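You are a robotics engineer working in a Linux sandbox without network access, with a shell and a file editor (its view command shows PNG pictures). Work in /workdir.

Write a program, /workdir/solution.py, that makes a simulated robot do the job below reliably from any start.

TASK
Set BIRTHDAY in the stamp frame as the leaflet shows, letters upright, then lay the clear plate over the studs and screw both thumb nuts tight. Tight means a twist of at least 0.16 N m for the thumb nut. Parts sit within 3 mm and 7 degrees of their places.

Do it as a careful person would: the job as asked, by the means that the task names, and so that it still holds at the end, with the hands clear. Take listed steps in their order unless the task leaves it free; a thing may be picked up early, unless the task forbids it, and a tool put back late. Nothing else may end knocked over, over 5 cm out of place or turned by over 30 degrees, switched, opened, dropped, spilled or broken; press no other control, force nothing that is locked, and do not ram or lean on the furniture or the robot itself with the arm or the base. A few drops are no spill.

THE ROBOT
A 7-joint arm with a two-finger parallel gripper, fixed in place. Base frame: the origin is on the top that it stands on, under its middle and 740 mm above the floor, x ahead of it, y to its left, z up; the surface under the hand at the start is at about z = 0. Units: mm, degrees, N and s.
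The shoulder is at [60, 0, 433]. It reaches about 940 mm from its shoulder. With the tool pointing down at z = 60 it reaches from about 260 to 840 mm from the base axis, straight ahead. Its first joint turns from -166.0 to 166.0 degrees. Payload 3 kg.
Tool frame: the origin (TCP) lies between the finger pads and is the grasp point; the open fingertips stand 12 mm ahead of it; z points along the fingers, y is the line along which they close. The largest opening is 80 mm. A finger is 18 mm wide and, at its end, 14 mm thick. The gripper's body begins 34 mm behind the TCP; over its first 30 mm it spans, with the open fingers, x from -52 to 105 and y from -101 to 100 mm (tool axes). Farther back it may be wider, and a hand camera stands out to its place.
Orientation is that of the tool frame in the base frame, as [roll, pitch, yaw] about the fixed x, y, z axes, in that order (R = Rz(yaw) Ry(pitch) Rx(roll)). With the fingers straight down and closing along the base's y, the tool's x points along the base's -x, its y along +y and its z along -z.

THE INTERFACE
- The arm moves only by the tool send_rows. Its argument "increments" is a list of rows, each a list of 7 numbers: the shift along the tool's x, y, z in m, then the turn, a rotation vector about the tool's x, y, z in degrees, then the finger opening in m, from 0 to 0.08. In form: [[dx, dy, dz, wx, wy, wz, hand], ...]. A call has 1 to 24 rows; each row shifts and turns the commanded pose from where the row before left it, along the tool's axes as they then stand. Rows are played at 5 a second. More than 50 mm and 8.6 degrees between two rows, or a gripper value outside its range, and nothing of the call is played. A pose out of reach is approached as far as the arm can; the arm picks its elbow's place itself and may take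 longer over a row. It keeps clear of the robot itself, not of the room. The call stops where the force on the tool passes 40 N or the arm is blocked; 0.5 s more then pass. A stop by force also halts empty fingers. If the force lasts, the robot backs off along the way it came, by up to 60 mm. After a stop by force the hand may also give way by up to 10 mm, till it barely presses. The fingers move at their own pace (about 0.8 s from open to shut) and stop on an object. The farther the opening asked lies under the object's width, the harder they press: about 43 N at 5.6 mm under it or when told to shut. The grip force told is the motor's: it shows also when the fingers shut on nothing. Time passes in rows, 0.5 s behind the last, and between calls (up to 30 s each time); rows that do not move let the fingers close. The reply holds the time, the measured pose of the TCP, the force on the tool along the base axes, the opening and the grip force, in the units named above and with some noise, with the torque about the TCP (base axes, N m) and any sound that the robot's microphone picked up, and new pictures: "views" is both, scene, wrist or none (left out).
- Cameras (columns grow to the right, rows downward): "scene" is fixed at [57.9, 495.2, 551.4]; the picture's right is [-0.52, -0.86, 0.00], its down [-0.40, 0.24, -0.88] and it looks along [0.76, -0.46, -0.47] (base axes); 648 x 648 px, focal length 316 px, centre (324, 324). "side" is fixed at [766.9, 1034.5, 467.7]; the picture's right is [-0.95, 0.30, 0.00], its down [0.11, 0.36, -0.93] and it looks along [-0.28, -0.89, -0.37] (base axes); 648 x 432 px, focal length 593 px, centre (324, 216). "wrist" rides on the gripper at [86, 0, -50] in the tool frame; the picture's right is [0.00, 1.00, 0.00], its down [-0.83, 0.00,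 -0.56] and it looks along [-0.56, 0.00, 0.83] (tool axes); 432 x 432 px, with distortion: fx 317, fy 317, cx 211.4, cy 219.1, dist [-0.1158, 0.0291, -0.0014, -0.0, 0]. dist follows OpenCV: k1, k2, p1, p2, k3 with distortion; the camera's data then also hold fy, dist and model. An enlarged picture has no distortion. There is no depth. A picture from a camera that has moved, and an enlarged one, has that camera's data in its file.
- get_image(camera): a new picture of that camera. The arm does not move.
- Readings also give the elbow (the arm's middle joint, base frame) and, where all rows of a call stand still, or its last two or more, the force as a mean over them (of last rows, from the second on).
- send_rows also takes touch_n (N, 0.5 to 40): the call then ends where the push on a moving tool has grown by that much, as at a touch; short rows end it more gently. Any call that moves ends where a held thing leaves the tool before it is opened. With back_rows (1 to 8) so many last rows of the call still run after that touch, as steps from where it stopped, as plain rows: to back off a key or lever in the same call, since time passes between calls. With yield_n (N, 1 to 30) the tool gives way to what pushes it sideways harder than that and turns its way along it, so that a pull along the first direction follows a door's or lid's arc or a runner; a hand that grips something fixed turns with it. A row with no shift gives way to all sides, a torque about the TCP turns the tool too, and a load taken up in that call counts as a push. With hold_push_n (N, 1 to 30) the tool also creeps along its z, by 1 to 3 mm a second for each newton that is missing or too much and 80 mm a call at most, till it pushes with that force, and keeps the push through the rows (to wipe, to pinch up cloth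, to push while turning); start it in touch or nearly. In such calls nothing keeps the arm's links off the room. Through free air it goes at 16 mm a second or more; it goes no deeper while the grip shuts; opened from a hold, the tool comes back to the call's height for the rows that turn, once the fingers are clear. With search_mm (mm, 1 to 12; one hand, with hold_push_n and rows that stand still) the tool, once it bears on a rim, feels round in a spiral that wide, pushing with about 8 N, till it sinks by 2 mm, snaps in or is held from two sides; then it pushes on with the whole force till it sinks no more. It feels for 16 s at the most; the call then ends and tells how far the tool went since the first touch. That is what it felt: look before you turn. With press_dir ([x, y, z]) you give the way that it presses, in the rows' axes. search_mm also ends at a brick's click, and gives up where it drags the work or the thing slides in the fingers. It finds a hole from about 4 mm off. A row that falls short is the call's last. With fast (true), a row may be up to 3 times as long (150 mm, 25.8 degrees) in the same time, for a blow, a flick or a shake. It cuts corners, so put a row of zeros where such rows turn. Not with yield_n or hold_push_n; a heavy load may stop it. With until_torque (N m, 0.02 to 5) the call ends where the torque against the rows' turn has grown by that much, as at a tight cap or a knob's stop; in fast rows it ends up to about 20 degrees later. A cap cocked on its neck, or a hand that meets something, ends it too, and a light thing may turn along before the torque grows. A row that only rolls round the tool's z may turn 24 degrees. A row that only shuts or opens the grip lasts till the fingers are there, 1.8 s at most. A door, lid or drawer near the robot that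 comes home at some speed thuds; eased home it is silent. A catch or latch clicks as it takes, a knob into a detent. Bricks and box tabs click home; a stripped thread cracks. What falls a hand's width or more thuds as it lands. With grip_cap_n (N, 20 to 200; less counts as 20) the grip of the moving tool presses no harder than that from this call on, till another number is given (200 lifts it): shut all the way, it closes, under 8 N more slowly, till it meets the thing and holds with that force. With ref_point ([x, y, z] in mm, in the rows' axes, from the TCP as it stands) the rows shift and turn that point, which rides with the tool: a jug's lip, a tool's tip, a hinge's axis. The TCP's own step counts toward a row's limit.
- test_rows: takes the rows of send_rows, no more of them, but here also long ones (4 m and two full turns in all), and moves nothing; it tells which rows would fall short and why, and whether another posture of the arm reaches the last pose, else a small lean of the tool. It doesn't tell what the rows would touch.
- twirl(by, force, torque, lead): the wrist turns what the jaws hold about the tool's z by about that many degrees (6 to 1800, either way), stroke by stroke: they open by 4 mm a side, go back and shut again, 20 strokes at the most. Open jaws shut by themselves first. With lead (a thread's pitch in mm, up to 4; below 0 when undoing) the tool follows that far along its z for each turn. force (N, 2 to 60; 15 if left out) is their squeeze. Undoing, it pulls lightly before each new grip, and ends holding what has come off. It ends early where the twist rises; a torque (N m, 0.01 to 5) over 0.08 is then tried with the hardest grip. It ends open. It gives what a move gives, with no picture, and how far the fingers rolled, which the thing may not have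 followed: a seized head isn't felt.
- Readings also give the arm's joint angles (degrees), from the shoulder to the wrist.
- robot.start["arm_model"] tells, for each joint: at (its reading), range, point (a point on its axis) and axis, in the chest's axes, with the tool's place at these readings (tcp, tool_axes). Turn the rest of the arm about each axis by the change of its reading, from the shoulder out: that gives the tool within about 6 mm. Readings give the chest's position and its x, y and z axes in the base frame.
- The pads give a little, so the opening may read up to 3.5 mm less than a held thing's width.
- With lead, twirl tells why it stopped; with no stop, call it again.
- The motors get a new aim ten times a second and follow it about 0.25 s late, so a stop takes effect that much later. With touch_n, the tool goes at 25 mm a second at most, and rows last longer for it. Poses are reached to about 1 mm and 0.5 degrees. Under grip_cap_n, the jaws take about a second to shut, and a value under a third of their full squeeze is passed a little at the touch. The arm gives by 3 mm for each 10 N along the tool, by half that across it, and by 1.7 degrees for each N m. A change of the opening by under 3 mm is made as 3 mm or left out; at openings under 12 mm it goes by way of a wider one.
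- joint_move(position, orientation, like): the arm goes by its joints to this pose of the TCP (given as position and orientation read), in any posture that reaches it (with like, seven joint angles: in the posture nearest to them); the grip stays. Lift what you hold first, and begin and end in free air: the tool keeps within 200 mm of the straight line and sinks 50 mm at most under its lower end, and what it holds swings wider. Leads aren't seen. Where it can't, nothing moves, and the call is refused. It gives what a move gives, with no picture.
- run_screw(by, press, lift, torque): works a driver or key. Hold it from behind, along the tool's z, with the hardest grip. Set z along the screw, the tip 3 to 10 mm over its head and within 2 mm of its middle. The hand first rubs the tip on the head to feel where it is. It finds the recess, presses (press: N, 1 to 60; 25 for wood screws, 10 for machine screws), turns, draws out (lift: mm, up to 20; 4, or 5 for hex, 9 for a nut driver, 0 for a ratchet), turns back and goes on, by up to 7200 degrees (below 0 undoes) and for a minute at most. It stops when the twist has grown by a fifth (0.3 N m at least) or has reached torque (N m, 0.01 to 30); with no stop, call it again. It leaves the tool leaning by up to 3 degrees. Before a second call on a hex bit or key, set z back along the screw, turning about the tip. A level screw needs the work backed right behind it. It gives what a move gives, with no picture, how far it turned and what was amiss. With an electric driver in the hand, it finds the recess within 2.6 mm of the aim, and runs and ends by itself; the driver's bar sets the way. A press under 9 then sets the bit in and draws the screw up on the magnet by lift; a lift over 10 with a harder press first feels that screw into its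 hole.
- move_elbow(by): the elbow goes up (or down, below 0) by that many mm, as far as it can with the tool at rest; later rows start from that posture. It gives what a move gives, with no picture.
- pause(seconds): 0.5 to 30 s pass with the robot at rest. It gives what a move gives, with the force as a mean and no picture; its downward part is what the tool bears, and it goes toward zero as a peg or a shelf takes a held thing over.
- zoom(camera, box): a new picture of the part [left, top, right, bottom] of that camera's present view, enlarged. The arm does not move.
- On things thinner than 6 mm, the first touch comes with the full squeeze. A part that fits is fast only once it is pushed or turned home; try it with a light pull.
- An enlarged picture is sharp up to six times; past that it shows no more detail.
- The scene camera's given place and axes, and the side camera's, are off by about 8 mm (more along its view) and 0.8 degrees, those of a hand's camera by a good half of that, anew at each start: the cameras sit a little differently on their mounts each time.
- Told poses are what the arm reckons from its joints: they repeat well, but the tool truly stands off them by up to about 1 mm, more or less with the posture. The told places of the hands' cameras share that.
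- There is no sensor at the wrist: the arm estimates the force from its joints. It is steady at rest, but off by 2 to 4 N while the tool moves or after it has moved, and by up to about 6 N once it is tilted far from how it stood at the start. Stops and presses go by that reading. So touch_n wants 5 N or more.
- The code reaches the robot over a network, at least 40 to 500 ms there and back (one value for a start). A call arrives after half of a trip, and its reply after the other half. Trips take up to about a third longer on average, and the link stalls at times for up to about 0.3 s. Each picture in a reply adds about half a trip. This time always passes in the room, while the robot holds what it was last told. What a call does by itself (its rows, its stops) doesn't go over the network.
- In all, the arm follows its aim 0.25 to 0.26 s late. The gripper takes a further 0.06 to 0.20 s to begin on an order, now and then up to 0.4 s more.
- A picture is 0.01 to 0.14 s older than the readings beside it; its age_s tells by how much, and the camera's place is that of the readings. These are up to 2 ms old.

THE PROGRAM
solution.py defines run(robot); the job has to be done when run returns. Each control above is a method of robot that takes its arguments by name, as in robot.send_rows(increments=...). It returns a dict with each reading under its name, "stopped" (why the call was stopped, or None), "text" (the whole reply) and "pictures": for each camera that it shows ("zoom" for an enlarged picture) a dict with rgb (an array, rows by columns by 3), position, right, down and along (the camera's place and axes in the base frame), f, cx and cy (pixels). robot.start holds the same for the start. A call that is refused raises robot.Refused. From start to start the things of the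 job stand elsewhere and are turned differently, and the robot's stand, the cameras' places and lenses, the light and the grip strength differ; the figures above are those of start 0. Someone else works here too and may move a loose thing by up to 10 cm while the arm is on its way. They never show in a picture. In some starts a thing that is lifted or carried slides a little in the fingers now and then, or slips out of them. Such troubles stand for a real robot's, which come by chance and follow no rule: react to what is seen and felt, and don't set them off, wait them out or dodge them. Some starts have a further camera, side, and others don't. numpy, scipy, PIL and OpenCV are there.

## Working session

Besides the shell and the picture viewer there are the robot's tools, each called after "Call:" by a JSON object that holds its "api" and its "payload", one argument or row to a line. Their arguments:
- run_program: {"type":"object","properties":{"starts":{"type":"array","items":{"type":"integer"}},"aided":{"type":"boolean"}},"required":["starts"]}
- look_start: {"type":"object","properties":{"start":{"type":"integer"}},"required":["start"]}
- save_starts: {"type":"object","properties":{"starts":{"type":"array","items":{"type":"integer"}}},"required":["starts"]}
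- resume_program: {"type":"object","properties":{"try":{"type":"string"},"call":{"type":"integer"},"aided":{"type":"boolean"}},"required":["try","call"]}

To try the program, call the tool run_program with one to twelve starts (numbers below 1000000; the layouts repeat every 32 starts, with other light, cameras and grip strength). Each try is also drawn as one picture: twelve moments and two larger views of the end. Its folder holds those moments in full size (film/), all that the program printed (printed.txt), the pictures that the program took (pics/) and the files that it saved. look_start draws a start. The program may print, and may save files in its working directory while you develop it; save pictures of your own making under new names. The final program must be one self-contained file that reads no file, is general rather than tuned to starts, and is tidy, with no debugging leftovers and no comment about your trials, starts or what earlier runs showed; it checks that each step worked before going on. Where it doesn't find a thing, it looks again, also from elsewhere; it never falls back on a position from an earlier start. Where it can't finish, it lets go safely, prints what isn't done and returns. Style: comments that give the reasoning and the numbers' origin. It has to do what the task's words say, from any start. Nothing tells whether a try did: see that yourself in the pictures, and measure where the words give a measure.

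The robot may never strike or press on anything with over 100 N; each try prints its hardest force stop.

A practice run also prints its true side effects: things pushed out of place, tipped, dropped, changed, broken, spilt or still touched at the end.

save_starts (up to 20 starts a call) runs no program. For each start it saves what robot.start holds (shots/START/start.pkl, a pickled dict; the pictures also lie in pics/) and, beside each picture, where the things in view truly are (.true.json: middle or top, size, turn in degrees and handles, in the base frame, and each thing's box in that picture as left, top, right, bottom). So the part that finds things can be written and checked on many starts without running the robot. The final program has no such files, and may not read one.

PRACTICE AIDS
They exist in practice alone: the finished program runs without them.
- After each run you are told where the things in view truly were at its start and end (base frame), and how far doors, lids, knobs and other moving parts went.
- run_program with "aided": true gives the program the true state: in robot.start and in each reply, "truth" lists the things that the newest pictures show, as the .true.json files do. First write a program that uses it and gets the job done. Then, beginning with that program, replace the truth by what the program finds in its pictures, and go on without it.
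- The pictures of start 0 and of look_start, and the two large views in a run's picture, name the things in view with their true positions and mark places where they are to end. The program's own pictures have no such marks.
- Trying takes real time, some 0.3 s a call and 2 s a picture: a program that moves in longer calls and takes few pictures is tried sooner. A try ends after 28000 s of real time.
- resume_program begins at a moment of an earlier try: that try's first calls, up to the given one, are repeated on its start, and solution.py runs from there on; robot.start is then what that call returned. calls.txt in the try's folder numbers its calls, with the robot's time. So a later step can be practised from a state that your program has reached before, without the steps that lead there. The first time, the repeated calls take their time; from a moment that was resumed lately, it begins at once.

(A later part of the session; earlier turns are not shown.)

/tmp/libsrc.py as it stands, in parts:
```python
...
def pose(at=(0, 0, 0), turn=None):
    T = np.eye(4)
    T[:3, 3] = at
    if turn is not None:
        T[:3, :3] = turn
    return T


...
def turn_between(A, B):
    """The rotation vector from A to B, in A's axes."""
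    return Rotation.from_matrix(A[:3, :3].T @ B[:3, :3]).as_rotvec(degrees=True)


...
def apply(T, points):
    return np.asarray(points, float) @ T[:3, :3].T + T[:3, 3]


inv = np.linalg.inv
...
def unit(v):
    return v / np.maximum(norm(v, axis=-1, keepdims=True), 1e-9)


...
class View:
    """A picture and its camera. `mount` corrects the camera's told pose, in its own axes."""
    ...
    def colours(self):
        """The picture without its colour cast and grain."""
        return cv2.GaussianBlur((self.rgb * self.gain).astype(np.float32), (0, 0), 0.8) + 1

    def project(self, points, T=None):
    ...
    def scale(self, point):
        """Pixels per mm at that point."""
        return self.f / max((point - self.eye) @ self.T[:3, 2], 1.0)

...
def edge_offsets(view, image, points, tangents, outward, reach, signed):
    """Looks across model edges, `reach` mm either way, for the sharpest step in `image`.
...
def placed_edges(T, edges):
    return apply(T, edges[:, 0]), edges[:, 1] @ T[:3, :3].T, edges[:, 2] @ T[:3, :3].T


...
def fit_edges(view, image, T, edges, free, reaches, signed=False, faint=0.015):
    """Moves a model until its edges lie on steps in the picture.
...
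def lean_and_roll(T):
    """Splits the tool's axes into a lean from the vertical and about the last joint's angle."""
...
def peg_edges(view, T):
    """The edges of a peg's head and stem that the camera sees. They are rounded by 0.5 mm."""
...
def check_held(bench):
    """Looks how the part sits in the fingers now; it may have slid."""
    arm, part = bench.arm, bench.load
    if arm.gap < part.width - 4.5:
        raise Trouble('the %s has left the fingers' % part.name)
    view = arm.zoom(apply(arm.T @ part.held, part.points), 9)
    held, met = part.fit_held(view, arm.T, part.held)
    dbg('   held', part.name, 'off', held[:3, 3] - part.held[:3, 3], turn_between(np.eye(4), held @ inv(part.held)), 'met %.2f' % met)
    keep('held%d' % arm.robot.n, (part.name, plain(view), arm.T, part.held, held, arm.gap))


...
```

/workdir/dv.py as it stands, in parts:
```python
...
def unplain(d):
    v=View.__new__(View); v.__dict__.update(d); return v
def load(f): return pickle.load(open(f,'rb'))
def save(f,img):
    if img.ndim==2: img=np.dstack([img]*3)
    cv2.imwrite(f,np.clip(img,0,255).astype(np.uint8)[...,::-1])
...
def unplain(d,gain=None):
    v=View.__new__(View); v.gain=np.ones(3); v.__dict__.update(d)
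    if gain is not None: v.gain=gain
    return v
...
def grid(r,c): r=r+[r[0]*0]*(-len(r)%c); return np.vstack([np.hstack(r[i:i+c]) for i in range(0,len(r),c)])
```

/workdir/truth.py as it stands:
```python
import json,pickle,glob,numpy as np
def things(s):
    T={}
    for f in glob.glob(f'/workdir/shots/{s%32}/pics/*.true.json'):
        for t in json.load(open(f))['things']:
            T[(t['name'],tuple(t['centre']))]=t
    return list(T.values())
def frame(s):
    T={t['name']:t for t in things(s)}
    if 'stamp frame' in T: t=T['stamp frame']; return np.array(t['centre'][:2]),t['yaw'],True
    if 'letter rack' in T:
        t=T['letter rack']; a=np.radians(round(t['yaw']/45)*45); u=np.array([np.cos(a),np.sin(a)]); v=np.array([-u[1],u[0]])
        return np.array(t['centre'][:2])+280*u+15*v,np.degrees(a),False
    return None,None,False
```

```bash
cd /workdir && for s in 0 22; do echo == $s; grep -E '^(MOVE|TROUBLE|real|   (held|frame|feel|peg|fell))' runs/015_start$s/log.txt | cut -c1-170 | sed 's/  */ /g'; done; grep -h -E '^(TROUBLE|real)' runs/015_start{5,20,19,3}/log.txt | uniq -c; grep -h 'feel' runs/015*/log.txt | awk '{print $2,$3}' | sort | uniq -c
```

```text
== 0
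MOVE peg B final cost 2.3 width 22 tool in part [ 3.76 -0. 4.34] lean 19 19 start 1.1 end 0.5 place 0.0 cpu 16
 held peg B off [-1.13 -0.21 1.33] [0. 9.47 0. ] met 0.91
 frame at -59.5 [ 0.53 0.13 -0.09] -0.01 met 0.98 level [0.61 0.13 0. ] 0.97
 feel (0, 0) before [-0.24 -0.69 0.73] after [ 0.26 -0.29] depth 18.1 [2.9, -0.3, 1.7]
 peg B in socket [ 0. 0.64 -0.1 ] free [0.75 0.64 0.45] yaw 0.1
MOVE peg I final cost 0.1 width 22 tool in part [ 2.5 -0. 2. ] lean 0 0 start 0.0 end 0.0 place 0.0 cpu 17
 held peg I off [ 0.06 0.41 -0.47] [ 0. -3.34 0. ] met 0.86
 frame at -42.5 [-0. 0.21 0.05] -0.07 met 0.99 level [-0.03 0.21 0. ] 0.99
 feel (0, 0) before [-0.17 -0.04 0.13] after [-0.37 -0.04] depth 20.2 [1.2, 0.8, 0.5]
 peg I in socket [0. 0.24 0.59] free [0.04 0.23 0.64] yaw -0.3
MOVE peg R final cost 0.1 width 22 tool in part [ 2.5 -0. 2. ] lean 0 0 start 0.0 end 0.0 place 0.0 cpu 18
 held peg R off [-0.58 0.15 0.13] [ 0. -2.41 -0. ] met 0.86
 frame at -25.5 [ 0.09 0.15 -0.15] -0.02 met 0.99 level [0.16 0.15 0. ] 0.98
 feel (0, 0) before [-0.17 0.04 -0.17] after [-0.47 -0.16] depth 20.2 [1.5, 0.7, -0.1]
 peg R in socket [-0. -0.25 0.58] free [ 0.14 -0.25 0.75] yaw -0.4
MOVE peg T final cost 0.9 width 22 tool in part [ 1.07 -0. 2.31] lean 10 10 start 0.3 end 0.5 place 0.0 cpu 19
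 held peg T off [ 0.64 0.31 -0.52] [ 0. -2.81 0. ] met 0.88
 frame at -8.5 [-0.16 -0.2 -0.05] -0.04 met 1.00 level [-0.14 -0.2 0. ] 1.00
 feel (0, 0) before [-0.17 -0.38 -0.37] after [-0.67 0.12] depth 20.4 [1.6, -1.2, 1.0]
 peg T in socket [ 0. -0.9 0.78] free [-0.19 -0.9 0.47] yaw -0.1
MOVE peg H stage cost 2.5 width 16 tool in part [0. 4. 0.93] lean 30 29 start 1.4 end 0.7 place 0.0 cpu 22
 held peg H off [ 2.66 -0.7 -1.99] [-0. 0.04 -0. ] met 0.81
MOVE peg H final cost 0.1 width 22 tool in part [ 2.5 -0. 2. ] lean 0 0 start 0.0 end 0.0 place 0.0 cpu 23
 held peg H off [ 0.92 0.15 -0.71] [ 0. -3.53 -0. ] met 0.82
 frame at 8.5 [ 0.02 -0.45 0.03] -0.00 met 1.00 level [ 0. -0.44 0. ] 1.00
 feel (0, 0) before [-0.09 0.02 -0.37] after [-0.09 0.02] depth 20.5 [2.3, 0.3, 1.1]
 peg H in socket [-0. -0.44 0.39] free [-0. -0.44 0.39] yaw -0.2
MOVE peg D final cost 0.1 width 22 tool in part [ 2.5 -0. 2. ] lean 0 0 start 0.0 end 0.0 place 0.0 cpu 24
 held peg D off [ 1.04 0.23 -0.63] [ 0. -1.5 -0. ] met 0.81
 frame at 25.5 [ 0.26 -0.46 -0.08] 0.02 met 1.00 level [ 0.31 -0.46 0. ] 1.00
 feel (0, 0) before [-0.23 0.52 0.13] after [0.47 0.52] depth 20.3 [1.2, 1.3, -0.2]
 peg D in socket [-0.01 -0.78 0.49] free [ 0.36 -0.78 0.92] yaw -0.2
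MOVE peg A final cost 0.2 width 22 tool in part [ 2.5 -0. 2. ] lean 0 0 start 0.1 end 0.0 place 0.0 cpu 25
 held peg A off [-0.59 -0.24 -0.81] [ 0. -1.99 -0. ] met 0.68
 frame at 42.5 [ 0.24 -0.43 -0.07] -0.00 met 0.99 level [ 0.3 -0.43 0. ] 0.99
 feel (0, 0) before [ 0.31 0.07 -0.07] after [0.61 0.17] depth 20.2 [2.3, 1.7, -0.2]
 peg A in socket [-0. -0.02 1.9 ] free [-1.46 -0.01 0.17] yaw 0.1
MOVE peg Y final cost 0.4 width 22 tool in part [ 2.5 -0. 2. ] lean 0 0 start 0.3 end 0.0 place 0.0 cpu 25
 held peg Y off [ 1.3 -0.04 -0.26] [ 0. -4.05 0. ] met 0.84
 frame at 59.5 [-0.51 0.01 -0.13] 0.12 met 1.00 level [-0.4 0.01 0. ] 1.00
 feel (0, 0) before [ 0.18 -0.77 0.03] after [ 0.18 -0.77] depth 20.2 [1.6, 1.1, -0.3]
 peg Y in socket [-0. 0.14 0.31] free [-0.08 0.14 0.22] yaw 0.2
real time 339 cpu 26
== 22
MOVE peg B final cost 0.0 width 22 tool in part [0. 0. 2.] lean 0 0 start 0.0 end 0.0 place 0.0 cpu 15
 held peg B off [-0.61 -0.75 0.44] [-0. 0.58 0. ] met 0.71
 frame at -59.5 [-0.02 -0.08 -0.01] 0.02 met 0.99 level [-0.01 -0.08 0. ] 0.99
 feel (0, 0) before [ 0.07 -0.25 0.71] after [-0.03 -0.15] depth 19.7 [0.6, -1.6, -0.3]
 peg B in socket [-0.01 0.65 0.3 ] free [0.26 0.65 0.62] yaw -0.3
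MOVE peg I final cost 2.2 width 16 tool in part [0. 0. 2.] lean 0 0 start 0.0 end 1.9 place 1.4 cpu 18
 held peg I off [ 0.17 0.13 -0.12] [-0. 0.05 0. ] met 0.78
 frame at -42.5 [ 0.34 -0.37 -0.03] -0.15 met 0.99 level [ 0.33 -0.34 0. ] 0.99
 feel (0, 0) before [0.03 0.3 0.61] after [ 0.13 -0.3 ] depth 9.3 [-1.7, 0.4, -0.3]
 peg I in socket [0.75 0.01 0.18] free [0.75 0.37 0.65] yaw -0.0
MOVE peg R final cost 0.1 width 22 tool in part [ 2.5 -0. 2. ] lean 0 0 start 0.0 end 0.0 place 0.0 cpu 19
 held peg R off [-0.11 -0.75 0.15] [ 0. -2.54 0. ] met 0.81
 frame at -25.5 [ 0.85 0.69 -0.18] -0.01 met 0.99 level [0.95 0.69 0. ] 0.99
 feel (0, 0) before [ 0.14 -0.46 0.31] after [-0.16 -0.06] depth 20.0 [-1.4, 0.7, 0.7]
 peg R in socket [-0.03 0.81 -0.59] free [1.1 0.85 0.7 ] yaw -0.3
MOVE peg T final cost 0.1 width 22 tool in part [ 2.5 -0. 2. ] lean 0 0 start 0.0 end 0.0 place 0.0 cpu 19
 held peg T off [ 1.22 -0.94 0.81] [ 0. -3.77 0. ] met 0.88
 frame at -8.5 [ 0.64 0.7 -0.04] 0.02 met 1.00 level [0.66 0.7 0. ] 1.00
 feel (0, 0) before [0.15 0.57 0.21] after [-0.45 0.57] depth 2.5 [-0.9, 1.5, -1.6]
 feel (0.8, 0) before [-0.05 0.27 0.21] after [-0.35 0.47] depth 12.2 [-2.2, 0.6, -0.4]
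 peg T in socket [-0.02 0.46 -0.3 ] free [0.61 0.49 0.46] yaw -0.3
MOVE peg H final cost 2.2 width 16 tool in part [0. 0. 2.] lean 0 0 start 0.0 end 1.9 place 1.4 cpu 21
 held peg H off [-1.49 -0.71 0.35] [-0. 0.97 -0. ] met 0.77
 frame at 8.5 [ 1.22 1.07 -0.98] -0.20 met 0.84 level [0.98 0.31 0. ] 0.82
 feel (0, 0) before [ 0.3 0.25 -0.39] after [-0.3 0.35] depth 8.9 [0.2, 0.3, -1.4]
 peg H in socket [1.29 0.02 1.37] free [1.28 0.88 0.27] yaw 0.4
MOVE peg D final cost 2.2 width 16 tool in part [0. 0. 2.] lean 0 0 start 0.0 end 1.9 place 1.4 cpu 23
 held peg D off [-1.55 -0.7 0.19] [-0. 1.07 0. ] met 0.74
 frame at 25.5 [ 1.21 1.2 -0.92] -0.22 met 0.79 level [1.05 0.48 0. ] 0.81
 feel (0, 0) before [-0.64 0.52 0.51] after [-0.44 0.42] depth 9.5 [0.6, -0.3, -0.8]
 peg D in socket [1.14 0.03 1.21] free [1.14 0.26 0.91] yaw 0.6
MOVE peg A final cost 2.3 width 16 tool in part [0. 0. 2.] lean 0 0 start 0.0 end 2.0 place 1.4 cpu 25
 held peg A off [-1.06 -0.45 -0.13] [ 0. -0.69 0. ] met 0.84
 frame at 42.5 [ 1.14 1.14 -0.86] -0.26 met 0.70 level [1. 0.48 0. ] 0.76
 feel (0, 0) before [ 0.47 0.18 -0.59] after [-0.23 -0.02] depth 9.0 [-0.5, 0.4, -0.7]
 peg A in socket [0.86 0.03 1.36] free [ 0.82 1.28 -0.29] yaw -0.6
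MOVE peg Y stage cost 0.0 width 22 tool in part [0. 0. 2.] lean 0 0 start 0.0 end 0.0 place 0.0 cpu 28
 held peg Y off [ 1.19 -0.78 -0.67] [ 0. -1.65 -0. ] met 0.93
MOVE peg Y final cost 0.6 width 22 tool in part [ 2.5 -0. 2. ] lean 0 0 start 0.0 end 0.5 place 0.0 cpu 29
 held peg Y off [-1.9 -0.62 1.32] [ 0. -0.05 0. ] met 0.62
 frame at 59.5 [ 0.49 0.81 -0.17] -0.17 met 0.91 level [0.64 0.81 0. ] 0.91
 feel (0, 0) before [0.43 0.32 0.31] after [-0.57 0.02] depth 19.8 [0.2, 0.9, -1.0]
 peg Y in socket [-0.02 0.79 -0.69] free [ 0.52 0.8 -0.08] yaw -0.2
real time 376 cpu 29
      1 real time 342 cpu 24
      1 real time 357 cpu 25
      4 TROUBLE the peg A has moved
      4 TROUBLE the peg A cannot be gripped where it is
      1 real time 341 cpu 31
      8 TROUBLE the peg R cannot be gripped where it is
      1 real time 198 cpu 28
      2 (-0.8, 0)
     40 (0, 0)
      5 (0.8, 0)
```

```bash
cd /workdir && cat > /tmp/t3.py <<'E'
from dv import *
fs=sorted(glob.glob('runs/015_start0/held*.pkl'),key=lambda f:int(f.split('held')[1][:-4]))[:3]+sorted(glob.glob('runs/015_start22/held*.pkl'),key=lambda f:int(f.split('held')[1][:-4]))[3:6]
R=[]
for f in fs:
    name,w,tool,h0,h1,gap=load(f); v=unplain(w); im=v.rgb.copy()
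    k=600/im.shape[0]; im=cv2.resize(im,None,fx=k,fy=k,interpolation=cv2.INTER_CUBIC)
    T=tool@h0
    for p in v.project(apply(T,peg_edges(v,T)[:,0])): cv2.circle(im,tuple(((p+.5)*k*8-4).astype(int)),10,(0,255,0),-1,cv2.LINE_AA,3)
    cs,_=cv2.findContours(v.hidden,cv2.RETR_LIST,cv2.CHAIN_APPROX_NONE); cv2.drawContours(im,[(c*k).astype(np.int32) for c in cs],-1,(0,120,255),1)
    R.append(im); print(name,v.rgb.shape,v.scale(T[:3,3]))
save('pics/a.jpg',grid(R,3))
E
python3 /tmp/t3.py
```

```text
peg B (432, 432, 3) 8.638919395217012
peg I (432, 432, 3) 8.992203733903631
peg R (432, 432, 3) 9.032763490408628
peg T (432, 432, 3) 8.895143715623774
peg H (432, 432, 3) 8.600437166343143
peg D (432, 432, 3) 8.591542015015184
```

View /workdir/pics/a.jpg

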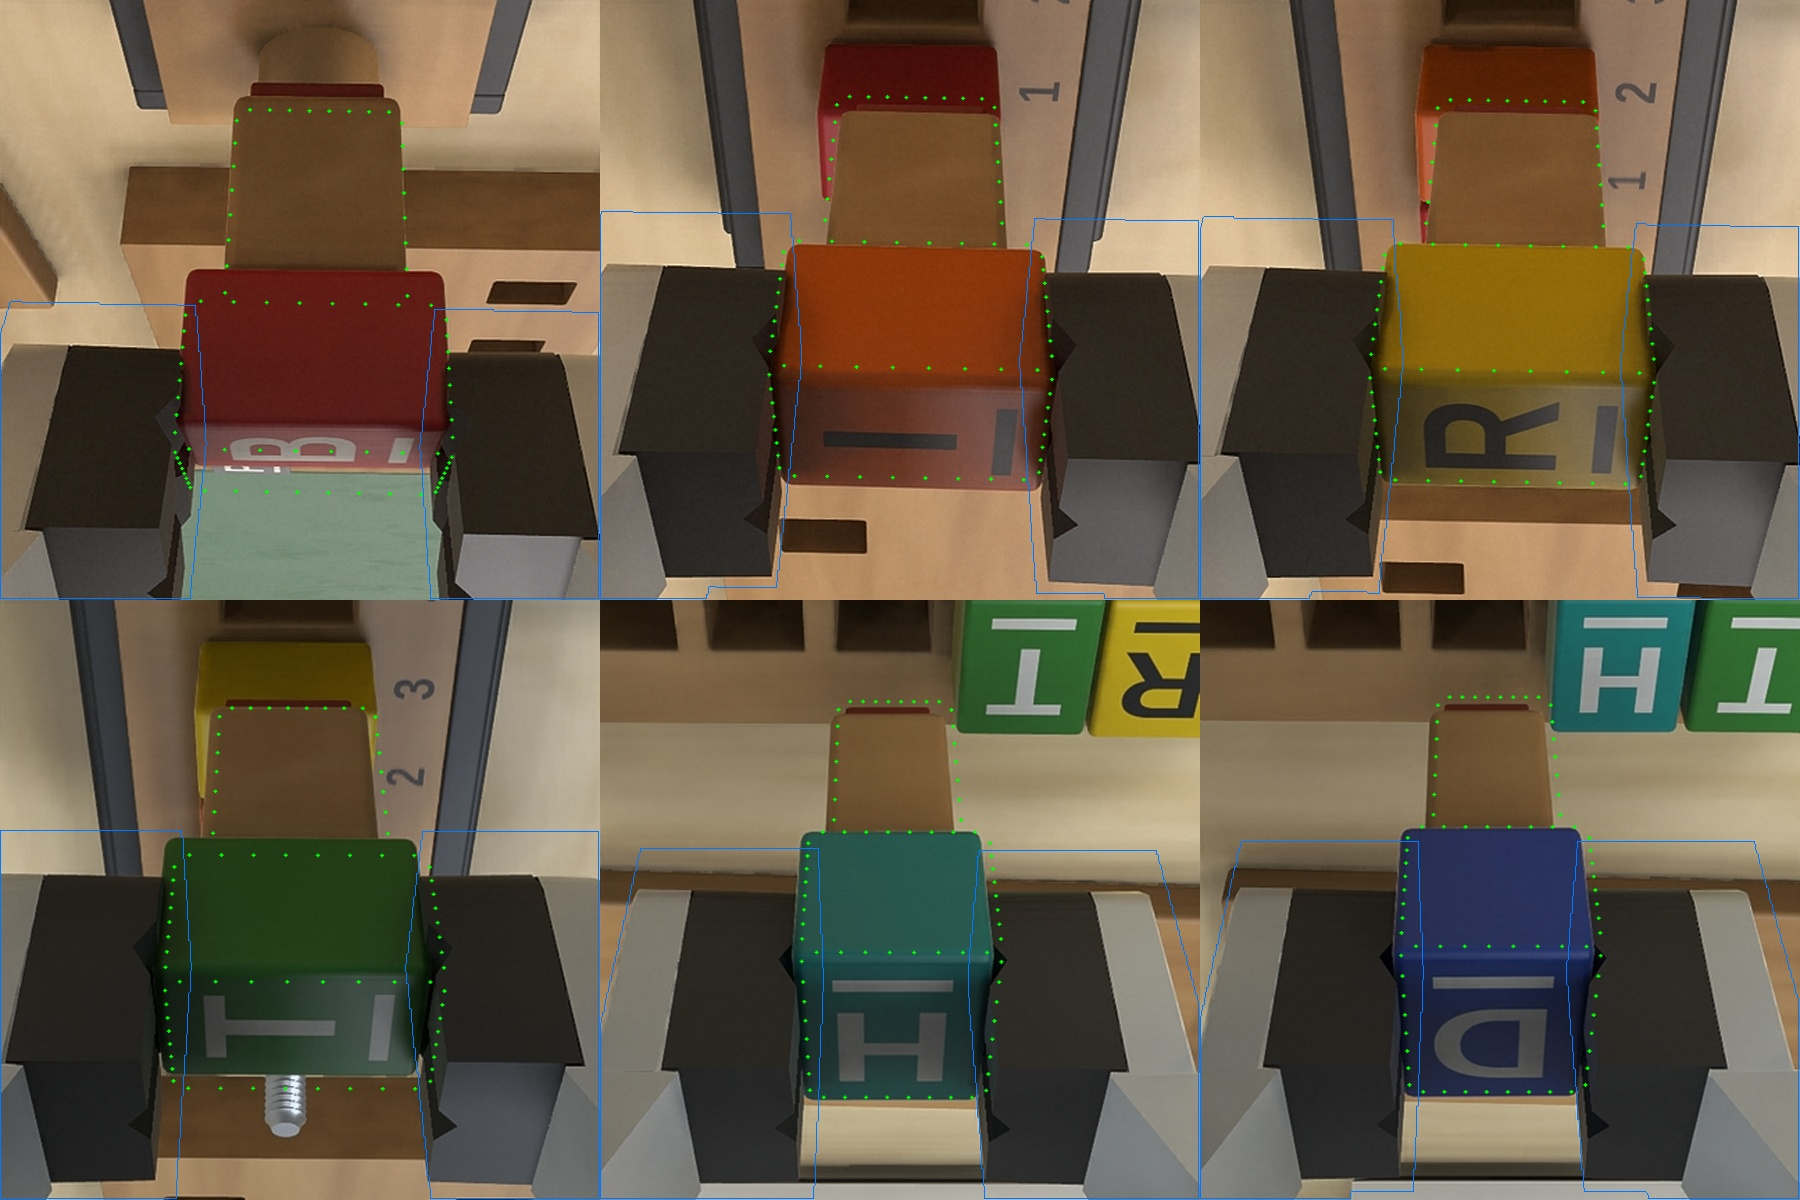

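```bash
cd /workdir && cat > /tmp/t4.py <<'E'
from dv import *
fs=sorted(glob.glob('runs/015_start*/held*.pkl'),key=lambda f:(f.split('held')[0],int(f.split('held')[1][:-4])))
# measure the image position of each family of edges, then fit the geometry jointly
obs=[]
for f in fs:
    name,w,tool,h0,h1,gap=load(f); v=unplain(w); T=tool@h0
    E=peg_edges(v,T); keepi=~(E[:,0,2]<-31)
    ed=np.stack(placed_edges(h0,E[keepi]),1)
    F,met=fit_edges(v,v.colours(),tool,ed,[0,1,2],(3,1.5,0.8,0.5),faint=0.004); T=F@h0
    eye=apply(inv(T),v.eye); ax=0 if abs(eye[0])>abs(eye[1]) else 1; sg=np.sign(eye[ax]); o=1-ax
    hh=(8,11)[ax],(8,11)[o]; ss=(6,8)[ax],(6,8)[o]; rr=(5,7)[ax],(5,7)[o]
    def P(a,b,z):
        p=np.zeros(3); p[ax]=sg*a; p[o]=b; p[2]=z; return p
    fam={'topfar':([P(-hh[0],t,0) for t in np.linspace(-4,4,7)],o),'topnear':([P(hh[0],t,0) for t in np.linspace(-4,4,7)],o),'headlow':([P(hh[0],t,-12) for t in np.linspace(-4,4,7)],o),
      'stemend':([P(ss[0],t,-30.2) for t in np.linspace(-4,4,7)],o),
      'stemL':([P(ss[0],ss[1],z) for z in np.linspace(-28,-16,7)],2),'stemR':([P(ss[0],-ss[1],z) for z in np.linspace(-28,-16,7)],2)}
    d={}
    for k,(pts,t) in fam.items():
        pts=np.array(pts); tg=np.tile(np.eye(3)[t],(7,1)); out=np.cross(tg,eye-pts); 
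        ref=pts-P(0,0,-6 if 'stem' not in k else -22); out*=np.sign((out*ref).sum(1))[:,None]; out=unit(out)
        ok,found,normal,st=edge_offsets(v,v.colours(),*placed_edges(T,np.stack([pts,tg,out],1)),0.7,False)
        d[k]=np.median(((found-v.project(apply(T,pts)))*normal).sum(1))/v.scale(apply(T,pts[3]))
    el=np.degrees(np.arctan2(eye[2]+6,abs(eye[ax])))
    print(f[9:22],name[-1],ax,'el %2d'%el,'off',(inv(tool)@F)[:3,3],' '.join('%s %.2f'%x for x in d.items()),'met %.2f'%met)
E
python3 /tmp/t4.py | sed 's/start//;s/\/held//' | cut -c1-150
```

```text
070 B 0 el 16 off [ 2.26 -0.19  1.5 ] topfar -0.29 topnear 0.68 headlow -0.13 stemend -0.41 stemL -0.13 stemR -0.21 met 0.80
090 I 0 el 33 off [ 0.97  0.35 -1.26] topfar -0.12 topnear -0.22 headlow -0.24 stemend -0.55 stemL -0.33 stemR -0.23 met 0.97
011 R 0 el 33 off [ 1.59 -0.04 -1.22] topfar -0.12 topnear -0.21 headlow -0.24 stemend -0.73 stemL -0.56 stemR -0.18 met 0.86
012 T 0 el 43 off [ 0.68  0.28 -0.86] topfar -0.24 topnear -0.15 headlow -0.14 stemend -0.38 stemL -0.29 stemR -0.23 met 0.91
014 H 1 el  3 off [ 6.62 -1.06 -4.31] topfar -0.20 topnear -0.13 headlow -0.13 stemend -0.48 stemL -0.19 stemR -0.75 met 0.76
016 H 0 el 33 off [ 2.07  0.17 -1.77] topfar -0.21 topnear 0.65 headlow -0.21 stemend 0.06 stemL -0.20 stemR -0.35 met 0.97
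018 D 0 el 33 off [ 1.58  0.22 -1.12] topfar -0.24 topnear 0.66 headlow -0.17 stemend 0.13 stemL -0.28 stemR -0.30 met 0.91
020 A 0 el 33 off [ 2.52 -0.03 -2.72] topfar -0.20 topnear 0.43 headlow -0.24 stemend -0.22 stemL -0.15 stemR 0.11 met 0.68
022 Y 0 el 33 off [ 2.4  0.  -1.3] topfar 0.04 topnear 0.26 headlow -0.19 stemend -0.09 stemL -0.20 stemR -0.38 met 0.97
196 B 0 el 33 off [ 2.04 -1.   -1.25] topfar -0.24 topnear 0.10 headlow -0.15 stemend -0.51 stemL -0.39 stemR -0.23 met 0.91
198 I 0 el 32 off [ 2.12 -1.03 -1.36] topfar -0.15 topnear -0.19 headlow -0.19 stemend -0.64 stemL -0.16 stemR -0.42 met 0.97
191 R 0 el 33 off [ 1.84  1.14 -0.9 ] topfar -0.16 topnear 0.04 headlow -0.16 stemend -0.44 stemL -0.22 stemR -0.34 met 0.95
191 T 0 el 33 off [ 2.64  0.53 -2.03] topfar -0.17 topnear -0.05 headlow -0.21 stemend -0.66 stemL -0.19 stemR -0.41 met 0.97
191 H 0 el 34 off [ 2.9   0.23 -1.46] topfar -0.12 topnear 0.67 headlow -0.15 stemend -0.50 stemL -0.25 stemR -0.28 met 0.97
191 D 0 el 34 off [ 2.74  0.39 -1.33] topfar -0.19 topnear 0.64 headlow -0.17 stemend -0.60 stemL -0.29 stemR -0.24 met 0.95
206 B 0 el 34 off [ 1.02  0.48 -1.31] topfar -0.20 topnear 0.66 headlow -0.15 stemend -0.48 stemL -0.28 stemR -0.22 met 0.91
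208 I 1 el 34 off [ 2.81 -0.8  -1.15] topfar -0.25 topnear -0.71 headlow -0.20 stemend -0.43 stemL -0.17 stemR -0.14 met 0.97
201 R 1 el 46 off [ 2.65 -0.76 -0.12] topfar -0.26 topnear -0.29 headlow -0.17 stemend -0.41 stemL -0.15 stemR -0.11 met 0.93
201 T 0 el 34 off [ 3.37  0.87 -1.3 ] topfar -0.24 topnear 0.66 headlow -0.22 stemend 0.07 stemL -0.16 stemR -0.19 met 0.88
201 H 0 el 34 off [ 2.37  0.32 -1.35] topfar -0.22 topnear 0.65 headlow -0.17 stemend -0.58 stemL -0.27 stemR -0.23 met 0.94
201 D 0 el 53 off [ 0.74  0.81 -0.45] topfar -0.14 topnear 0.02 headlow -0.24 stemend -0.33 stemL -0.19 stemR -0.18 met 0.94
202 A 0 el 33 off [ 8.11  0.92 -5.06] topfar -0.27 topnear 0.06 headlow -0.20 stemend -0.62 stemL -0.13 stemR -0.46 met 0.88
202 Y 0 el 33 off [ 3.13  0.18 -2.54] topfar -0.21 topnear 0.66 headlow -0.15 stemend -0.22 stemL -0.19 stemR -0.12 met 0.88
226 B 0 el 33 off [ 1.11 -0.76 -0.35] topfar -0.20 topnear 0.57 headlow -0.12 stemend -0.46 stemL -0.25 stemR -0.28 met 0.82
228 I 1 el 33 off [ 1.94  0.1  -1.01] topfar -0.23 topnear -0.23 headlow -0.16 stemend -0.05 stemL -0.21 stemR -0.20 met 0.88
221 R 0 el 32 off [10.88 -0.83 -8.01] topfar -0.19 topnear -0.55 headlow -0.21 stemend 0.35 stemL -0.15 stemR -0.35 met 0.72
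221 T 0 el 33 off [ 2.43 -1.18 -0.23] topfar -0.34 topnear 0.54 headlow -0.19 stemend -0.70 stemL -0.10 stemR -0.17 met 0.77
221 H 1 el 33 off [ 0.59 -0.74 -0.52] topfar -0.23 topnear -0.59 headlow -0.18 stemend 0.04 stemL -0.22 stemR -0.21 met 0.86
221 D 1 el 33 off [ 0.45 -0.75 -0.64] topfar -0.24 topnear -0.60 headlow -0.18 stemend 0.08 stemL -0.18 stemR -0.21 met 0.95
221 A 1 el 33 off [-0.48 -0.47 -0.57] topfar -0.26 topnear -0.21 headlow -0.20 stemend 0.33 stemL -0.16 stemR -0.16 met 0.94
222 Y 0 el 33 off [ 2.14 -0.77 -1.23] topfar -0.09 topnear -0.16 headlow -0.17 stemend -0.15 stemL -0.36 stemR -0.27 met 0.97
222 Y 0 el 32 off [ 2.31 -0.9  -0.8 ] topfar 0.59 topnear 0.34 headlow -0.14 stemend -0.16 stemL -0.31 stemR -0.34 met 0.82
363 B 0 el 35 off [ 2.22 -1.04 -1.47] topfar -0.21 topnear 0.24 headlow -0.14 stemend -0.56 stemL -0.39 stemR -0.31 met 0.94
382 I 0 el 36 off [ 2.04  0.53 -1.38] topfar -0.16 topnear -0.02 headlow -0.11 stemend 0.10 stemL -0.31 stemR -0.26 met 1.00
567 B 0 el 38 off [ 9.81  1.28 -8.78] topfar -0.17 topnear 0.36 headlow -0.21 stemend 0.10 stemL -0.21 stemR -0.07 met 0.91
587 I 0 el 37 off [ 0.57  0.39 -1.18] topfar -0.21 topnear 0.12 headlow -0.23 stemend -0.56 stemL -0.36 stemR -0.20 met 1.00
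510 R 0 el 37 off [ 0.2   0.75 -1.34] topfar -0.12 topnear 0.19 headlow -0.22 stemend -0.66 stemL -0.23 stemR -0.25 met 0.97
513 T 0 el 37 off [ 0.76  0.59 -1.46] topfar -0.23 topnear -0.65 headlow -0.21 stemend -0.56 stemL 0.07 stemR -0.16 met 0.85
515 H 0 el 37 off [ 0.79  0.63 -1.19] topfar -0.22 topnear -0.06 headlow -0.21 stemend -0.57 stemL -0.19 stemR 0.08 met 0.91
517 D 1 el 50 off [1.8  0.62 0.1 ] topfar -0.24 topnear -0.27 headlow -0.17 stemend -0.28 stemL -0.08 stemR -0.13 met 0.92
520 A 0 el 37 off [ 0.95  0.88 -1.39] topfar -0.24 topnear -0.27 headlow -0.19 stemend 0.03 stemL -0.20 stemR -0.22 met 0.88
522 Y 0 el 48 off [ 1.84  0.57 -0.48] topfar -0.20 topnear 0.07 headlow -0.20 stemend -0.50 stemL -0.21 stemR -0.18 met 0.88
```

```bash
cd /workdir && cat > /tmp/t4.py <<'E'
from dv import *
fs=sorted(glob.glob('runs/015_start*/held*.pkl'),key=lambda f:(f.split('held')[0],int(f.split('held')[1][:-4])))
D=[]
for f in fs:
    name,w,tool,h0,h1,gap=load(f); v=unplain(w); T=tool@h0
    eye=apply(inv(T),v.eye); ax=0 if abs(eye[0])>abs(eye[1]) else 1; sg=np.sign(eye[ax]); o=1-ax
    hh=(8,11)[ax],(8,11)[o]; ss=(6,8)[ax],(6,8)[o]; rr=(5,7)[ax],(5,7)[o]
    def P(a,b,z):
        p=np.zeros(3); p[ax]=sg*a; p[o]=b; p[2]=z; return p
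    L=np.linspace(-4,4,9)
    fam={'topfar':([P(-hh[0],t,0) for t in L],o),'headlow':([P(hh[0],t,-12) for t in L],o),
      'stemL':([P(ss[0],ss[1],z) for z in np.linspace(-28,-16,9)],2),'stemR':([P(ss[0],-ss[1],z) for z in np.linspace(-28,-16,9)],2),
      'topnear':([P(hh[0],t,0) for t in L],o),'stemend':([P(ss[0],t,-30) for t in L],o),'rubber':([P(rr[0],t,-33) for t in L],o)}
    Es={}
    for k,(pts,t) in fam.items():
        pts=np.array(pts); tg=np.tile(np.eye(3)[t],(9,1)); out=np.cross(tg,eye-pts); 
        ref=pts-P(0,0,-6 if k[0] not in 'sr' else -22); out*=np.sign((out*ref).sum(1))[:,None]; Es[k]=np.stack([pts,tg,unit(out)],1)
    E=np.vstack([Es[k] for k in ('topfar','headlow','stemL','stemR')])
    c=apply(T,(0,0,-6)); z=unit(c-v.eye); y=tool[:3,1]; x=unit(np.cross(y,z)); Q=pose(c,np.column_stack([x,np.cross(z,x),z]))
    F,met=fit_edges(v,v.colours(),Q,np.stack(placed_edges(inv(Q)@T,E),1),[0,1],(3,1.5,0.8,0.5),faint=0.004); T=F@inv(Q)@T
    d={}
    for k,e in Es.items():
        ok,found,normal,st=edge_offsets(v,v.colours(),*placed_edges(T,e),0.5,False)
        d[k]=np.median(((found-v.project(apply(T,e[:,0])))*normal).sum(1))/v.scale(apply(T,e[3,0]))
    el=np.degrees(np.arctan2(eye[2]+6,abs(eye[ax]))); D.append(list(d.values()))
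    print(f[14:16],name[-1],ax,'el %2d'%el,(inv(Q)@F)[:2,3],np.array(D[-1]),'%.2f'%met)
print(list(d),np.median(D,0))
E
python3 /tmp/t4.py | sed 's/  */ /g'; grep -E 'seen off|gripped' runs/015_start0/log.txt | head -6
```

```text
0/ B 0 el 14 [ 2.55 -0.18] [-0.21 -0.04 -0.05 -0.14 0.52 -0.01 -0.55] 1.00
0/ I 0 el 33 [-0.58 0.28] [-0.02 -0.03 -0.25 -0.02 -0.26 -0.03 -0.57] 0.94
0/ R 0 el 33 [-0.21 -0.02] [ 0.02 0.03 -0.36 -0.04 -0.27 -0.15 -0.54] 0.89
0/ T 0 el 43 [-0.3 0.25] [-0.08 -0.08 -0.23 -0.11 -0.26 -0.1 -0.54] 1.00
0/ H 1 el 3 [ 0.61 -0.66] [ 0.44 0.04 -0.06 -0.06 0.51 -0.15 0.2 ] 0.75
0/ H 0 el 33 [-0.35 0.11] [ 0.05 0.06 -0.03 -0.05 -0.3 0.09 -0.52] 0.97
0/ D 0 el 33 [-0.03 0.2 ] [-0.01 0. -0.15 -0.12 0.07 -0.04 -0.55] 1.00
0/ A 0 el 33 [-0.98 -0.29] [ 0.07 0.23 -0.09 -0.15 0.37 0.12 -0.52] 0.92
0/ Y 0 el 33 [ 0.25 -0.07] [ 0.07 0.09 -0.04 -0.09 0.26 -0.07 -0.55] 0.92
19 B 0 el 33 [ 0.13 -0.85] [ 0.04 0.04 -0.13 -0.08 0.11 0.07 -0.52] 1.00
19 I 0 el 32 [-0.05 -1.01] [ 0.05 0.06 -0.07 -0.1 -0.18 0.07 -0.11] 1.00
19 R 0 el 33 [0.28 1.27] [ 0.04 0.03 -0.09 -0.18 -0.02 0.1 -0.49] 1.00
19 T 0 el 34 [-0.26 0.81] [ 0.1 0.16 -0.03 -0.03 -0.1 0.16 -0.48] 0.97
19 H 0 el 33 [0.31 0.39] [ 0.09 0.26 0. 0. -0.07 0.39 -0.28] 0.94
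19 D 0 el 33 [0.42 0.49] [ 0.09 0.13 -0.02 0. -0.07 0.16 -0.48] 0.97
20 B 0 el 34 [-0.48 0.5 ] [-0.03 -0.02 -0.14 -0.13 0.08 -0.06 -0.18] 1.00
20 I 1 el 34 [ 0.69 -0.82] [ 0.1 0.1 0.02 0.02 -0.18 0.3 -0.34] 1.00
20 R 1 el 45 [ 1.51 -0.75] [ 0.04 0.04 -0. 0. -0.08 0.06 -0.46] 1.00
20 T 0 el 33 [0.84 0.86] [ 0.09 0.09 0.06 0.02 0.52 0.16 -0.5 ] 0.94
20 H 0 el 34 [0.23 0.32] [ 0.05 0.06 -0.02 -0.05 0.32 0.07 -0.51] 1.00
20 D 0 el 53 [-0.06 0.78] [-0.2 -0.07 -0.13 -0.07 0.15 -0.01 -0.51] 1.00
20 A 0 el 33 [-0.26 0.32] [ 0.01 0.2 0.08 0.02 -0.46 -0.22 -0.13] 0.86
20 Y 0 el 33 [-0.47 0.04] [ 0.06 0.33 0. -0.12 0.1 0.14 -0.54] 0.94
22 B 0 el 33 [ 0.36 -0.73] [-0.04 -0.05 -0.13 -0.2 0.43 -0.12 -0.24] 1.00
22 I 1 el 33 [0.25 0.13] [ 0.06 0.07 -0.07 -0.07 -0.24 0.49 -0.55] 1.00
22 R 0 el 32 [ 0.07 -0.94] [ 0.09 0.16 -0.25 -0.01 0.33 -0.06 -0.55] 0.94
22 T 0 el 32 [ 1.16 -1.09] [-0.07 -0.01 -0.33 -0.04 0.15 -0.15 -0.49] 1.00
22 H 1 el 33 [-0.09 -0.78] [-0.11 -0.11 -0.2 -0.12 -0.51 0.34 -0.34] 1.00
22 D 1 el 33 [-0.26 -0.68] [-0.12 -0.12 -0.08 -0.23 -0.12 0.36 0.1 ] 1.00
22 A 1 el 33 [-0.55 -0.37] [-0.05 -0.41 -0.07 -0.28 -0.41 0.27 0.08] 0.72
22 Y 0 el 33 [ 0.07 -0.76] [ 0.08 0.16 -0.1 -0.1 -0.23 0.53 -0.58] 1.00
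22 Y 0 el 32 [ 0.6 -0.88] [ 0.05 0.07 -0.14 -0.11 -0.16 -0.18 -0.34] 1.00
3/ B 0 el 35 [ 0.11 -1.15] [ 0.05 0.06 -0.23 -0.1 0.33 0.04 -0.53] 1.00
3/ I 0 el 36 [0.11 0.45] [ 0.08 0.11 -0.13 -0.09 0.01 0.12 -0.49] 1.00
5/ B 0 el 38 [0.27 0.4 ] [-0.01 -0. -0.17 -0.13 -0.29 -0.11 -0.03] 1.00
5/ I 0 el 37 [-0.68 0.32] [-0.19 -0.03 -0.35 -0.02 -0.1 -0.12 -0.53] 0.92
5/ R 0 el 38 [-0.99 0.69] [-0.1 -0.07 -0.22 -0.09 0.31 -0.33 -0.12] 0.92
5/ T 0 el 37 [-0.67 0.57] [-0.07 -0.09 -0.17 -0.03 -0.04 -0.15 -0.51] 0.94
5/ H 0 el 37 [-0.45 0.7 ] [-0.08 -0.1 -0.02 0.08 -0.1 -0.2 -0.53] 0.92
5/ D 1 el 49 [1.29 0.6 ] [-0.05 -0.05 -0.04 -0.04 -0.22 0.01 -0.53] 0.97
5/ A 0 el 37 [-0.51 0.93] [-0.07 -0.05 -0.03 -0.17 -0. -0.11 -0.53] 0.97
5/ Y 0 el 47 [0.74 0.57] [-0.03 -0.02 -0.08 -0.06 0.1 -0.09 -0.52] 1.00
['topfar', 'headlow', 'stemL', 'stemR', 'topnear', 'stemend', 'rubber'] [ 0.03 0.03 -0.08 -0.07 -0.05 0. -0.51]
   seen off [0.51 0.41 0.  ] [0.   0.   0.11]
   gripped peg B off [-0.03  0.34 -0.35] [-0.15  0.4  -0.13] gap 21.3
   seen off [-0.35  0.51  0.  ] [ 0.    0.   -0.09]
   gripped peg I off [-0.52  0.24  0.2 ] [0.3  0.2  0.01] gap 21.3
   seen off [-0.54  0.5   0.  ] [ 0.    0.   -0.11]
   gripped peg R off [ 0.21  0.22 -0.1 ] [ 0.1  -0.1   0.08] gap 21.3
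```

```bash
cd /workdir && cat > /tmp/t5.py <<'E'
from dv import *
for s in (19,0):
  fs=sorted(glob.glob(f'runs/015_start{s}/held*.pkl'),key=lambda f:int(f.split('held')[1][:-4]))
  C=None
  for f in fs:
    name,w,tool,h0,h1,gap=load(f); v=unplain(w); c=inv(tool)@v.told
    if C is None: C=c
    print(name,c[:3,3],turn_between(C,c),'roll %d'%lean_and_roll(tool)[1])
E
python3 /tmp/t5.py; grep -E 'gripped' runs/015_start19/log.txt; sed -n '/MOVE peg B/,/MOVE peg I/p' runs/015_start0/log.txt | cut -c1-230 | sed 's/  */ /g'
```

```text
peg B [ 85.73  -0.81 -49.6 ] [0. 0. 0.] roll -170
peg I [ 85.82  -0.9  -49.6 ] [-0.01  0.    0.04] roll -170
peg R [ 86.92   1.1  -49.25] [-0.15 -0.04 -0.29] roll 8
peg T [ 86.81   0.96 -49.95] [-0.04 -0.13 -0.08] roll 8
peg H [ 87.17   0.58 -49.9 ] [-0.07 -0.16 -0.06] roll 8
peg D [ 86.63   0.9  -49.5 ] [-0.04 -0.14 -0.18] roll 8
peg B [ 85.75   0.14 -49.13] [0. 0. 0.] roll -28
peg I [ 85.15   0.17 -49.7 ] [ 0.01  0.13 -0.01] roll -29
peg R [ 85.19   0.06 -49.35] [-0.01  0.14  0.01] roll -30
peg T [ 85.38   0.47 -49.8 ] [ 0.07  0.05 -0.01] roll -31
peg H [ 86.14  -0.59 -49.29] [0.03 0.09 0.02] roll -29
peg H [ 85.55   0.19 -49.75] [0.06 0.11 0.08] roll -33
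peg D [ 85.29   0.31 -49.5 ] [0.03 0.06 0.01] roll -35
peg A [ 85.29  -0.03 -49.55] [-0.01  0.11  0.  ] roll -36
peg Y [ 85.35  -0.02 -49.4 ] [ 0.08  0.06 -0.01] roll -38
   gripped peg B off [ 0.16 -0.27  0.4 ] [0.1  0.1  0.27] gap 21.3
   gripped peg I off [-0.28 -0.24  0.2 ] [-0.    0.2  -0.21] gap 21.3
   gripped peg R off [0.36 0.4  0.1 ] [-0.2   0.1  -0.34] gap 21.3
   gripped peg T off [-0.24  0.16  0.8 ] [ 0.1  -0.    0.02] gap 21.3
   gripped peg H off [-0.01 -0.13  0.  ] [-0.1  -0.2   0.18] gap 21.3
   gripped peg D off [0.2  0.24 0.4 ] [-0.    0.    0.01] gap 21.3
TROUBLE the peg A cannot be gripped where it is
TROUBLE the peg A cannot be gripped where it is
TROUBLE the peg A cannot be gripped where it is
TROUBLE the peg A cannot be gripped where it is
    raise Trouble('the %s cannot be gripped where it is' % part.name)
<run_path>.Trouble: the peg A cannot be gripped where it is
MOVE peg B final cost 2.3 width 22 tool in part [ 3.76 -0. 4.34] lean 19 19 start 1.1 end 0.5 place 0.0 cpu 16
 . 60 send_ 12 t86.3 p[850.0, 227.5, 91.8] o[-179.9, 19.8, -175.9] F[0.2, 0.0, -0.6] Mz-0.06 g33.9/0.0 q[14, 73, 3, 57, -13, 30, 21] 
 . 61 zoom
 seen off [0.51 0.41 0. ] [0. 0. 0.11]
 . 62 send_ 5 t88.3 p[849.8, 227.8, 58.8] o[-179.9, 19.8, -175.9] F[1.8, 0.5, -0.7] Mz-0.12 g33.9/0.0 q[14, 79, 3, 51, -13, 30, 20] 
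 . 63 send_ 2 t89.4 p[849.9, 227.7, 58.9] o[-179.9, 19.8, -175.4] F[1.4, 0.3, -1.1] Mz-0.07 g33.9/0.0 q[14, 78, 3, 51, -13, 30, 20] 
 . 64 send_ 2 t90.4 p[850.5, 228.6, 59.9] o[179.7, 20.1, -175.5] F[2.6, 1.1, -0.4] Mz-0.09 g33.9/0.0 q[14, 78, 3, 52, -13, 29, 20] 
 . 65 send_ 2 t91.4 p[850.6, 228.2, 59.4] o[-180.0, 20.5, -175.9] F[0.6, 1.8, -0.9] Mz-0.03 g33.9/0.1 q[14, 78, 2, 52, -13, 29, 21] 
 . 66 send_ 7 {'touch_n': 8} t93.4 p[850.5, 227.7, 37.3] o[-180.0, 20.5, -175.9] F[2.3, 1.4, -0.2] Mz-0.1 g33.9/0.0 q[14, 83, 2, 46, -12, 30, 20] 
 . 67 send_ 1 {'grip_cap_n': 25.0} t94.8 p[850.3, 227.7, 37.0] o[-179.9, 20.4, -175.8] F[2.6, 1.6, 0.3] Mz-0.14 g21.3/22.6 q[14, 83, 2, 46, -12, 30, 20] 
 gripped peg B off [-0.03 0.34 -0.35] [-0.15 0.4 -0.13] gap 21.3
 . 68 send_ 1 t95.6 p[850.6, 227.3, 52.1] o[-179.9, 20.3, -175.8] F[3.2, 0.9, -0.9] Mz-0.08 g21.3/23.3 q[14, 80, 2, 50, -13, 29, 20] 
 . 69 send_ 15 t99.3 p[483.2, 122.4, 89.8] o[179.9, 20.2, -135.3] F[3.3, -0.1, 0.1] Mz0.16 g21.3/22.4 q[2, 35, 1, 148, -32, -22, -8] 
 . 70 zoom
 held peg B off [-1.13 -0.21 1.33] [0. 9.47 0. ] met 0.91
 . 71 zoom
 frame at -59.5 [ 0.53 0.13 -0.09] -0.01 met 0.98 level [0.61 0.13 0. ] 0.97
 . 72 send_ 4 t101.0 p[483.1, 121.7, 68.0] o[-180.0, 20.2, -135.3] F[1.7, 0.3, -0.3] Mz-0.08 g21.3/22.7 q[5, 39, -1, 146, -33, -25, -7] 
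 . 73 send_ 2 t102.1 p[483.6, 122.6, 67.8] o[180.0, 20.2, -134.8] F[2.4, -0.1, -0.2] Mz-0.05 g21.3/22.9 q[5, 39, -1, 146, -33, -25, -7] 
 . 74 send_ 2 t103.1 p[483.5, 122.5, 67.7] o[179.8, 20.7, -135.4] F[2.6, -0.5, 0.2] Mz-0.06 g21.3/22.8 q[5, 40, -1, 146, -33, -26, -7] 
 . 75 send_ 2 t104.1 p[483.1, 121.5, 68.7] o[179.9, 20.2, -134.8] F[3.4, 0.3, -0.9] Mz-0.04 g21.3/22.7 q[5, 39, -1, 146, -33, -25, -7] 
 . 76 send_ 10 {'touch_n': 7} t106.8 p[483.6, 121.9, 47.4] o[179.9, 20.2, -134.8] F[2.9, -0.3, 1.7] Mz-0.02 g21.3/22.3 q[6, 44, -2, 144, -32, -27, -8] stopped in row 10: the force on the tool changed by as much as was asked; the
 feel (0, 0) before [-0.24 -0.69 0.73] after [ 0.26 -0.29] depth 18.1 [2.9, -0.3, 1.7]
 . 77 send_ 1 t107.9 p[483.6, 122.0, 47.4] o[179.9, 20.2, -134.8] F[3.0, -0.3, 1.2] Mz-0.02 g34.2/0.1 q[6, 44, -2, 144, -32, -27, -8] 
 . 78 send_ 4 t109.3 p[482.5, 121.5, 97.2] o[-179.9, 20.3, -134.8] F[2.5, -0.8, -0.3] Mz-0.17 g34.2/0.0 q[2, 34, 0, 148, -36, -22, -6] 
 . 79 zoom
 peg B in socket [ 0. 0.64 -0.1 ] free [0.75 0.64 0.45] yaw 0.1
MOVE peg I final cost 0.1 width 22 tool in part [ 2.5 -0. 2. ] lean 0 0 start 0.0 end 0.0 place 0.0 cpu 17
```

```bash
cd /workdir && cat > /tmp/t5.py <<'E'
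from dv import *
import os
for s in (0,3,12,19,22,18):
    st=load(f'shots/{s}/start.pkl'); T=pose(st['position'],Rotation.from_euler('xyz',st['orientation'],degrees=True).as_matrix())
    print(s,(inv(T)@View(st['pictures']['wrist']).told)[:3,3],end=' ')
print()
for s in (19,22):
  fs=sorted(glob.glob(f'runs/015_start{s}/held*.pkl'),key=lambda f:int(f.split('held')[1][:-4]))
  log=open(f'runs/015_start{s}/log.txt').read().split('\n')
  for f in fs:
    n=int(f.split('held')[1][:-4]); g=f'runs/015_start{s}/frame{n+1}.pkl'
    name,w,tool,h0,h1,gap=load(f); v=unplain(w)
    if not os.path.exists(g): continue
    v2=unplain(load(g)[0]); C=np.array([86,0,-50.])
    print(name,'cam-tool (base)',v.told[:3,3]-apply(tool,C),'next zoom',v2.told[:3,3]-v.told[:3,3],tool[:3,3],'roll %d'%lean_and_roll(tool)[1])
E
python3 /tmp/t5.py; ls runs/015_start19/pics | head -3; cat runs/015_start19/pics/$(ls runs/015_start19/pics | grep json | tail -1) | head -c 700
```

```text
0 [ 85.8   0.9 -49.6] 3 [ 85.7   0.7 -48.2] 12 [ 87.01   0.39 -49.45] 19 [ 86.3    1.05 -49.4 ] 22 [ 85.5  -0.3 -49.8] 18 [ 86.4   -0.95 -49.5 ] 
peg B cam-tool (base) [-0.27  0.81 -0.4 ] next zoom [0.  0.  0.1] [717.4 104.8  88.2] roll -170
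peg I cam-tool (base) [-0.17  0.9  -0.4 ] next zoom [0. 0. 0.] [736.7 105.5  88. ] roll -170
peg R cam-tool (base) [-0.91  1.1  -0.75] next zoom [0.  0.  0.1] [754.9 105.2  88.7] roll 8
peg T cam-tool (base) [-0.81  0.96 -0.05] next zoom [0. 0. 0.] [771.4 106.4  88.7] roll 8
peg H cam-tool (base) [-1.17  0.58 -0.1 ] next zoom [0.  0.  0.1] [787.9 106.9  88.5] roll 8
peg D cam-tool (base) [-0.63  0.9  -0.5 ] next zoom [-0.1  0.  -0.1] [804.6 105.6  89.9] roll 8
peg B cam-tool (base) [ 0.34 -0.55 -0.1 ] next zoom [0.  0.1 0. ] [255.9 331.3  87.7] roll -30
peg I cam-tool (base) [ 0.68 -0.46 -0.1 ] next zoom [0. 0. 0.] [255.2 313.9  88.1] roll -121
peg R cam-tool (base) [ 0.76 -0.61 -0.05] next zoom [0.  0.1 0. ] [256.2 294.5  87.9] roll -33
peg T cam-tool (base) [ 0.74 -0.58 -0.4 ] next zoom [0.  0.1 0. ] [255.7 278.6  87.7] roll -34
peg H cam-tool (base) [ 0.27 -0.4  -0.7 ] next zoom [0. 0. 0.] [256.1 263.5  87.7] roll 53
peg D cam-tool (base) [ 0.89 -0.36 -0.45] next zoom [-0.1 -0.1  0. ] [255.8 247.   88. ] roll 51
peg A cam-tool (base) [ 0.7  -0.34 -0.4 ] next zoom [0.  0.  0.1] [255.1 229.5  88.6] roll 49
peg Y cam-tool (base) [ 0.65 -0.5  -0.5 ] next zoom [-0.4 -0.1  0. ] [255.1 211.5  89. ] roll -42
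000_scene.json
000_scene.png
000_side.json
{"position": [558.8, 36.4, 127.1], "right": [-0.5288, 0.8487, 0.001], "down": [0.71, 0.4417, 0.5484], "along": [0.4651, 0.2907, -0.8362], "f": 827.2, "cx": 206.2, "cy": 225.2, "age_s": 0.116}
```

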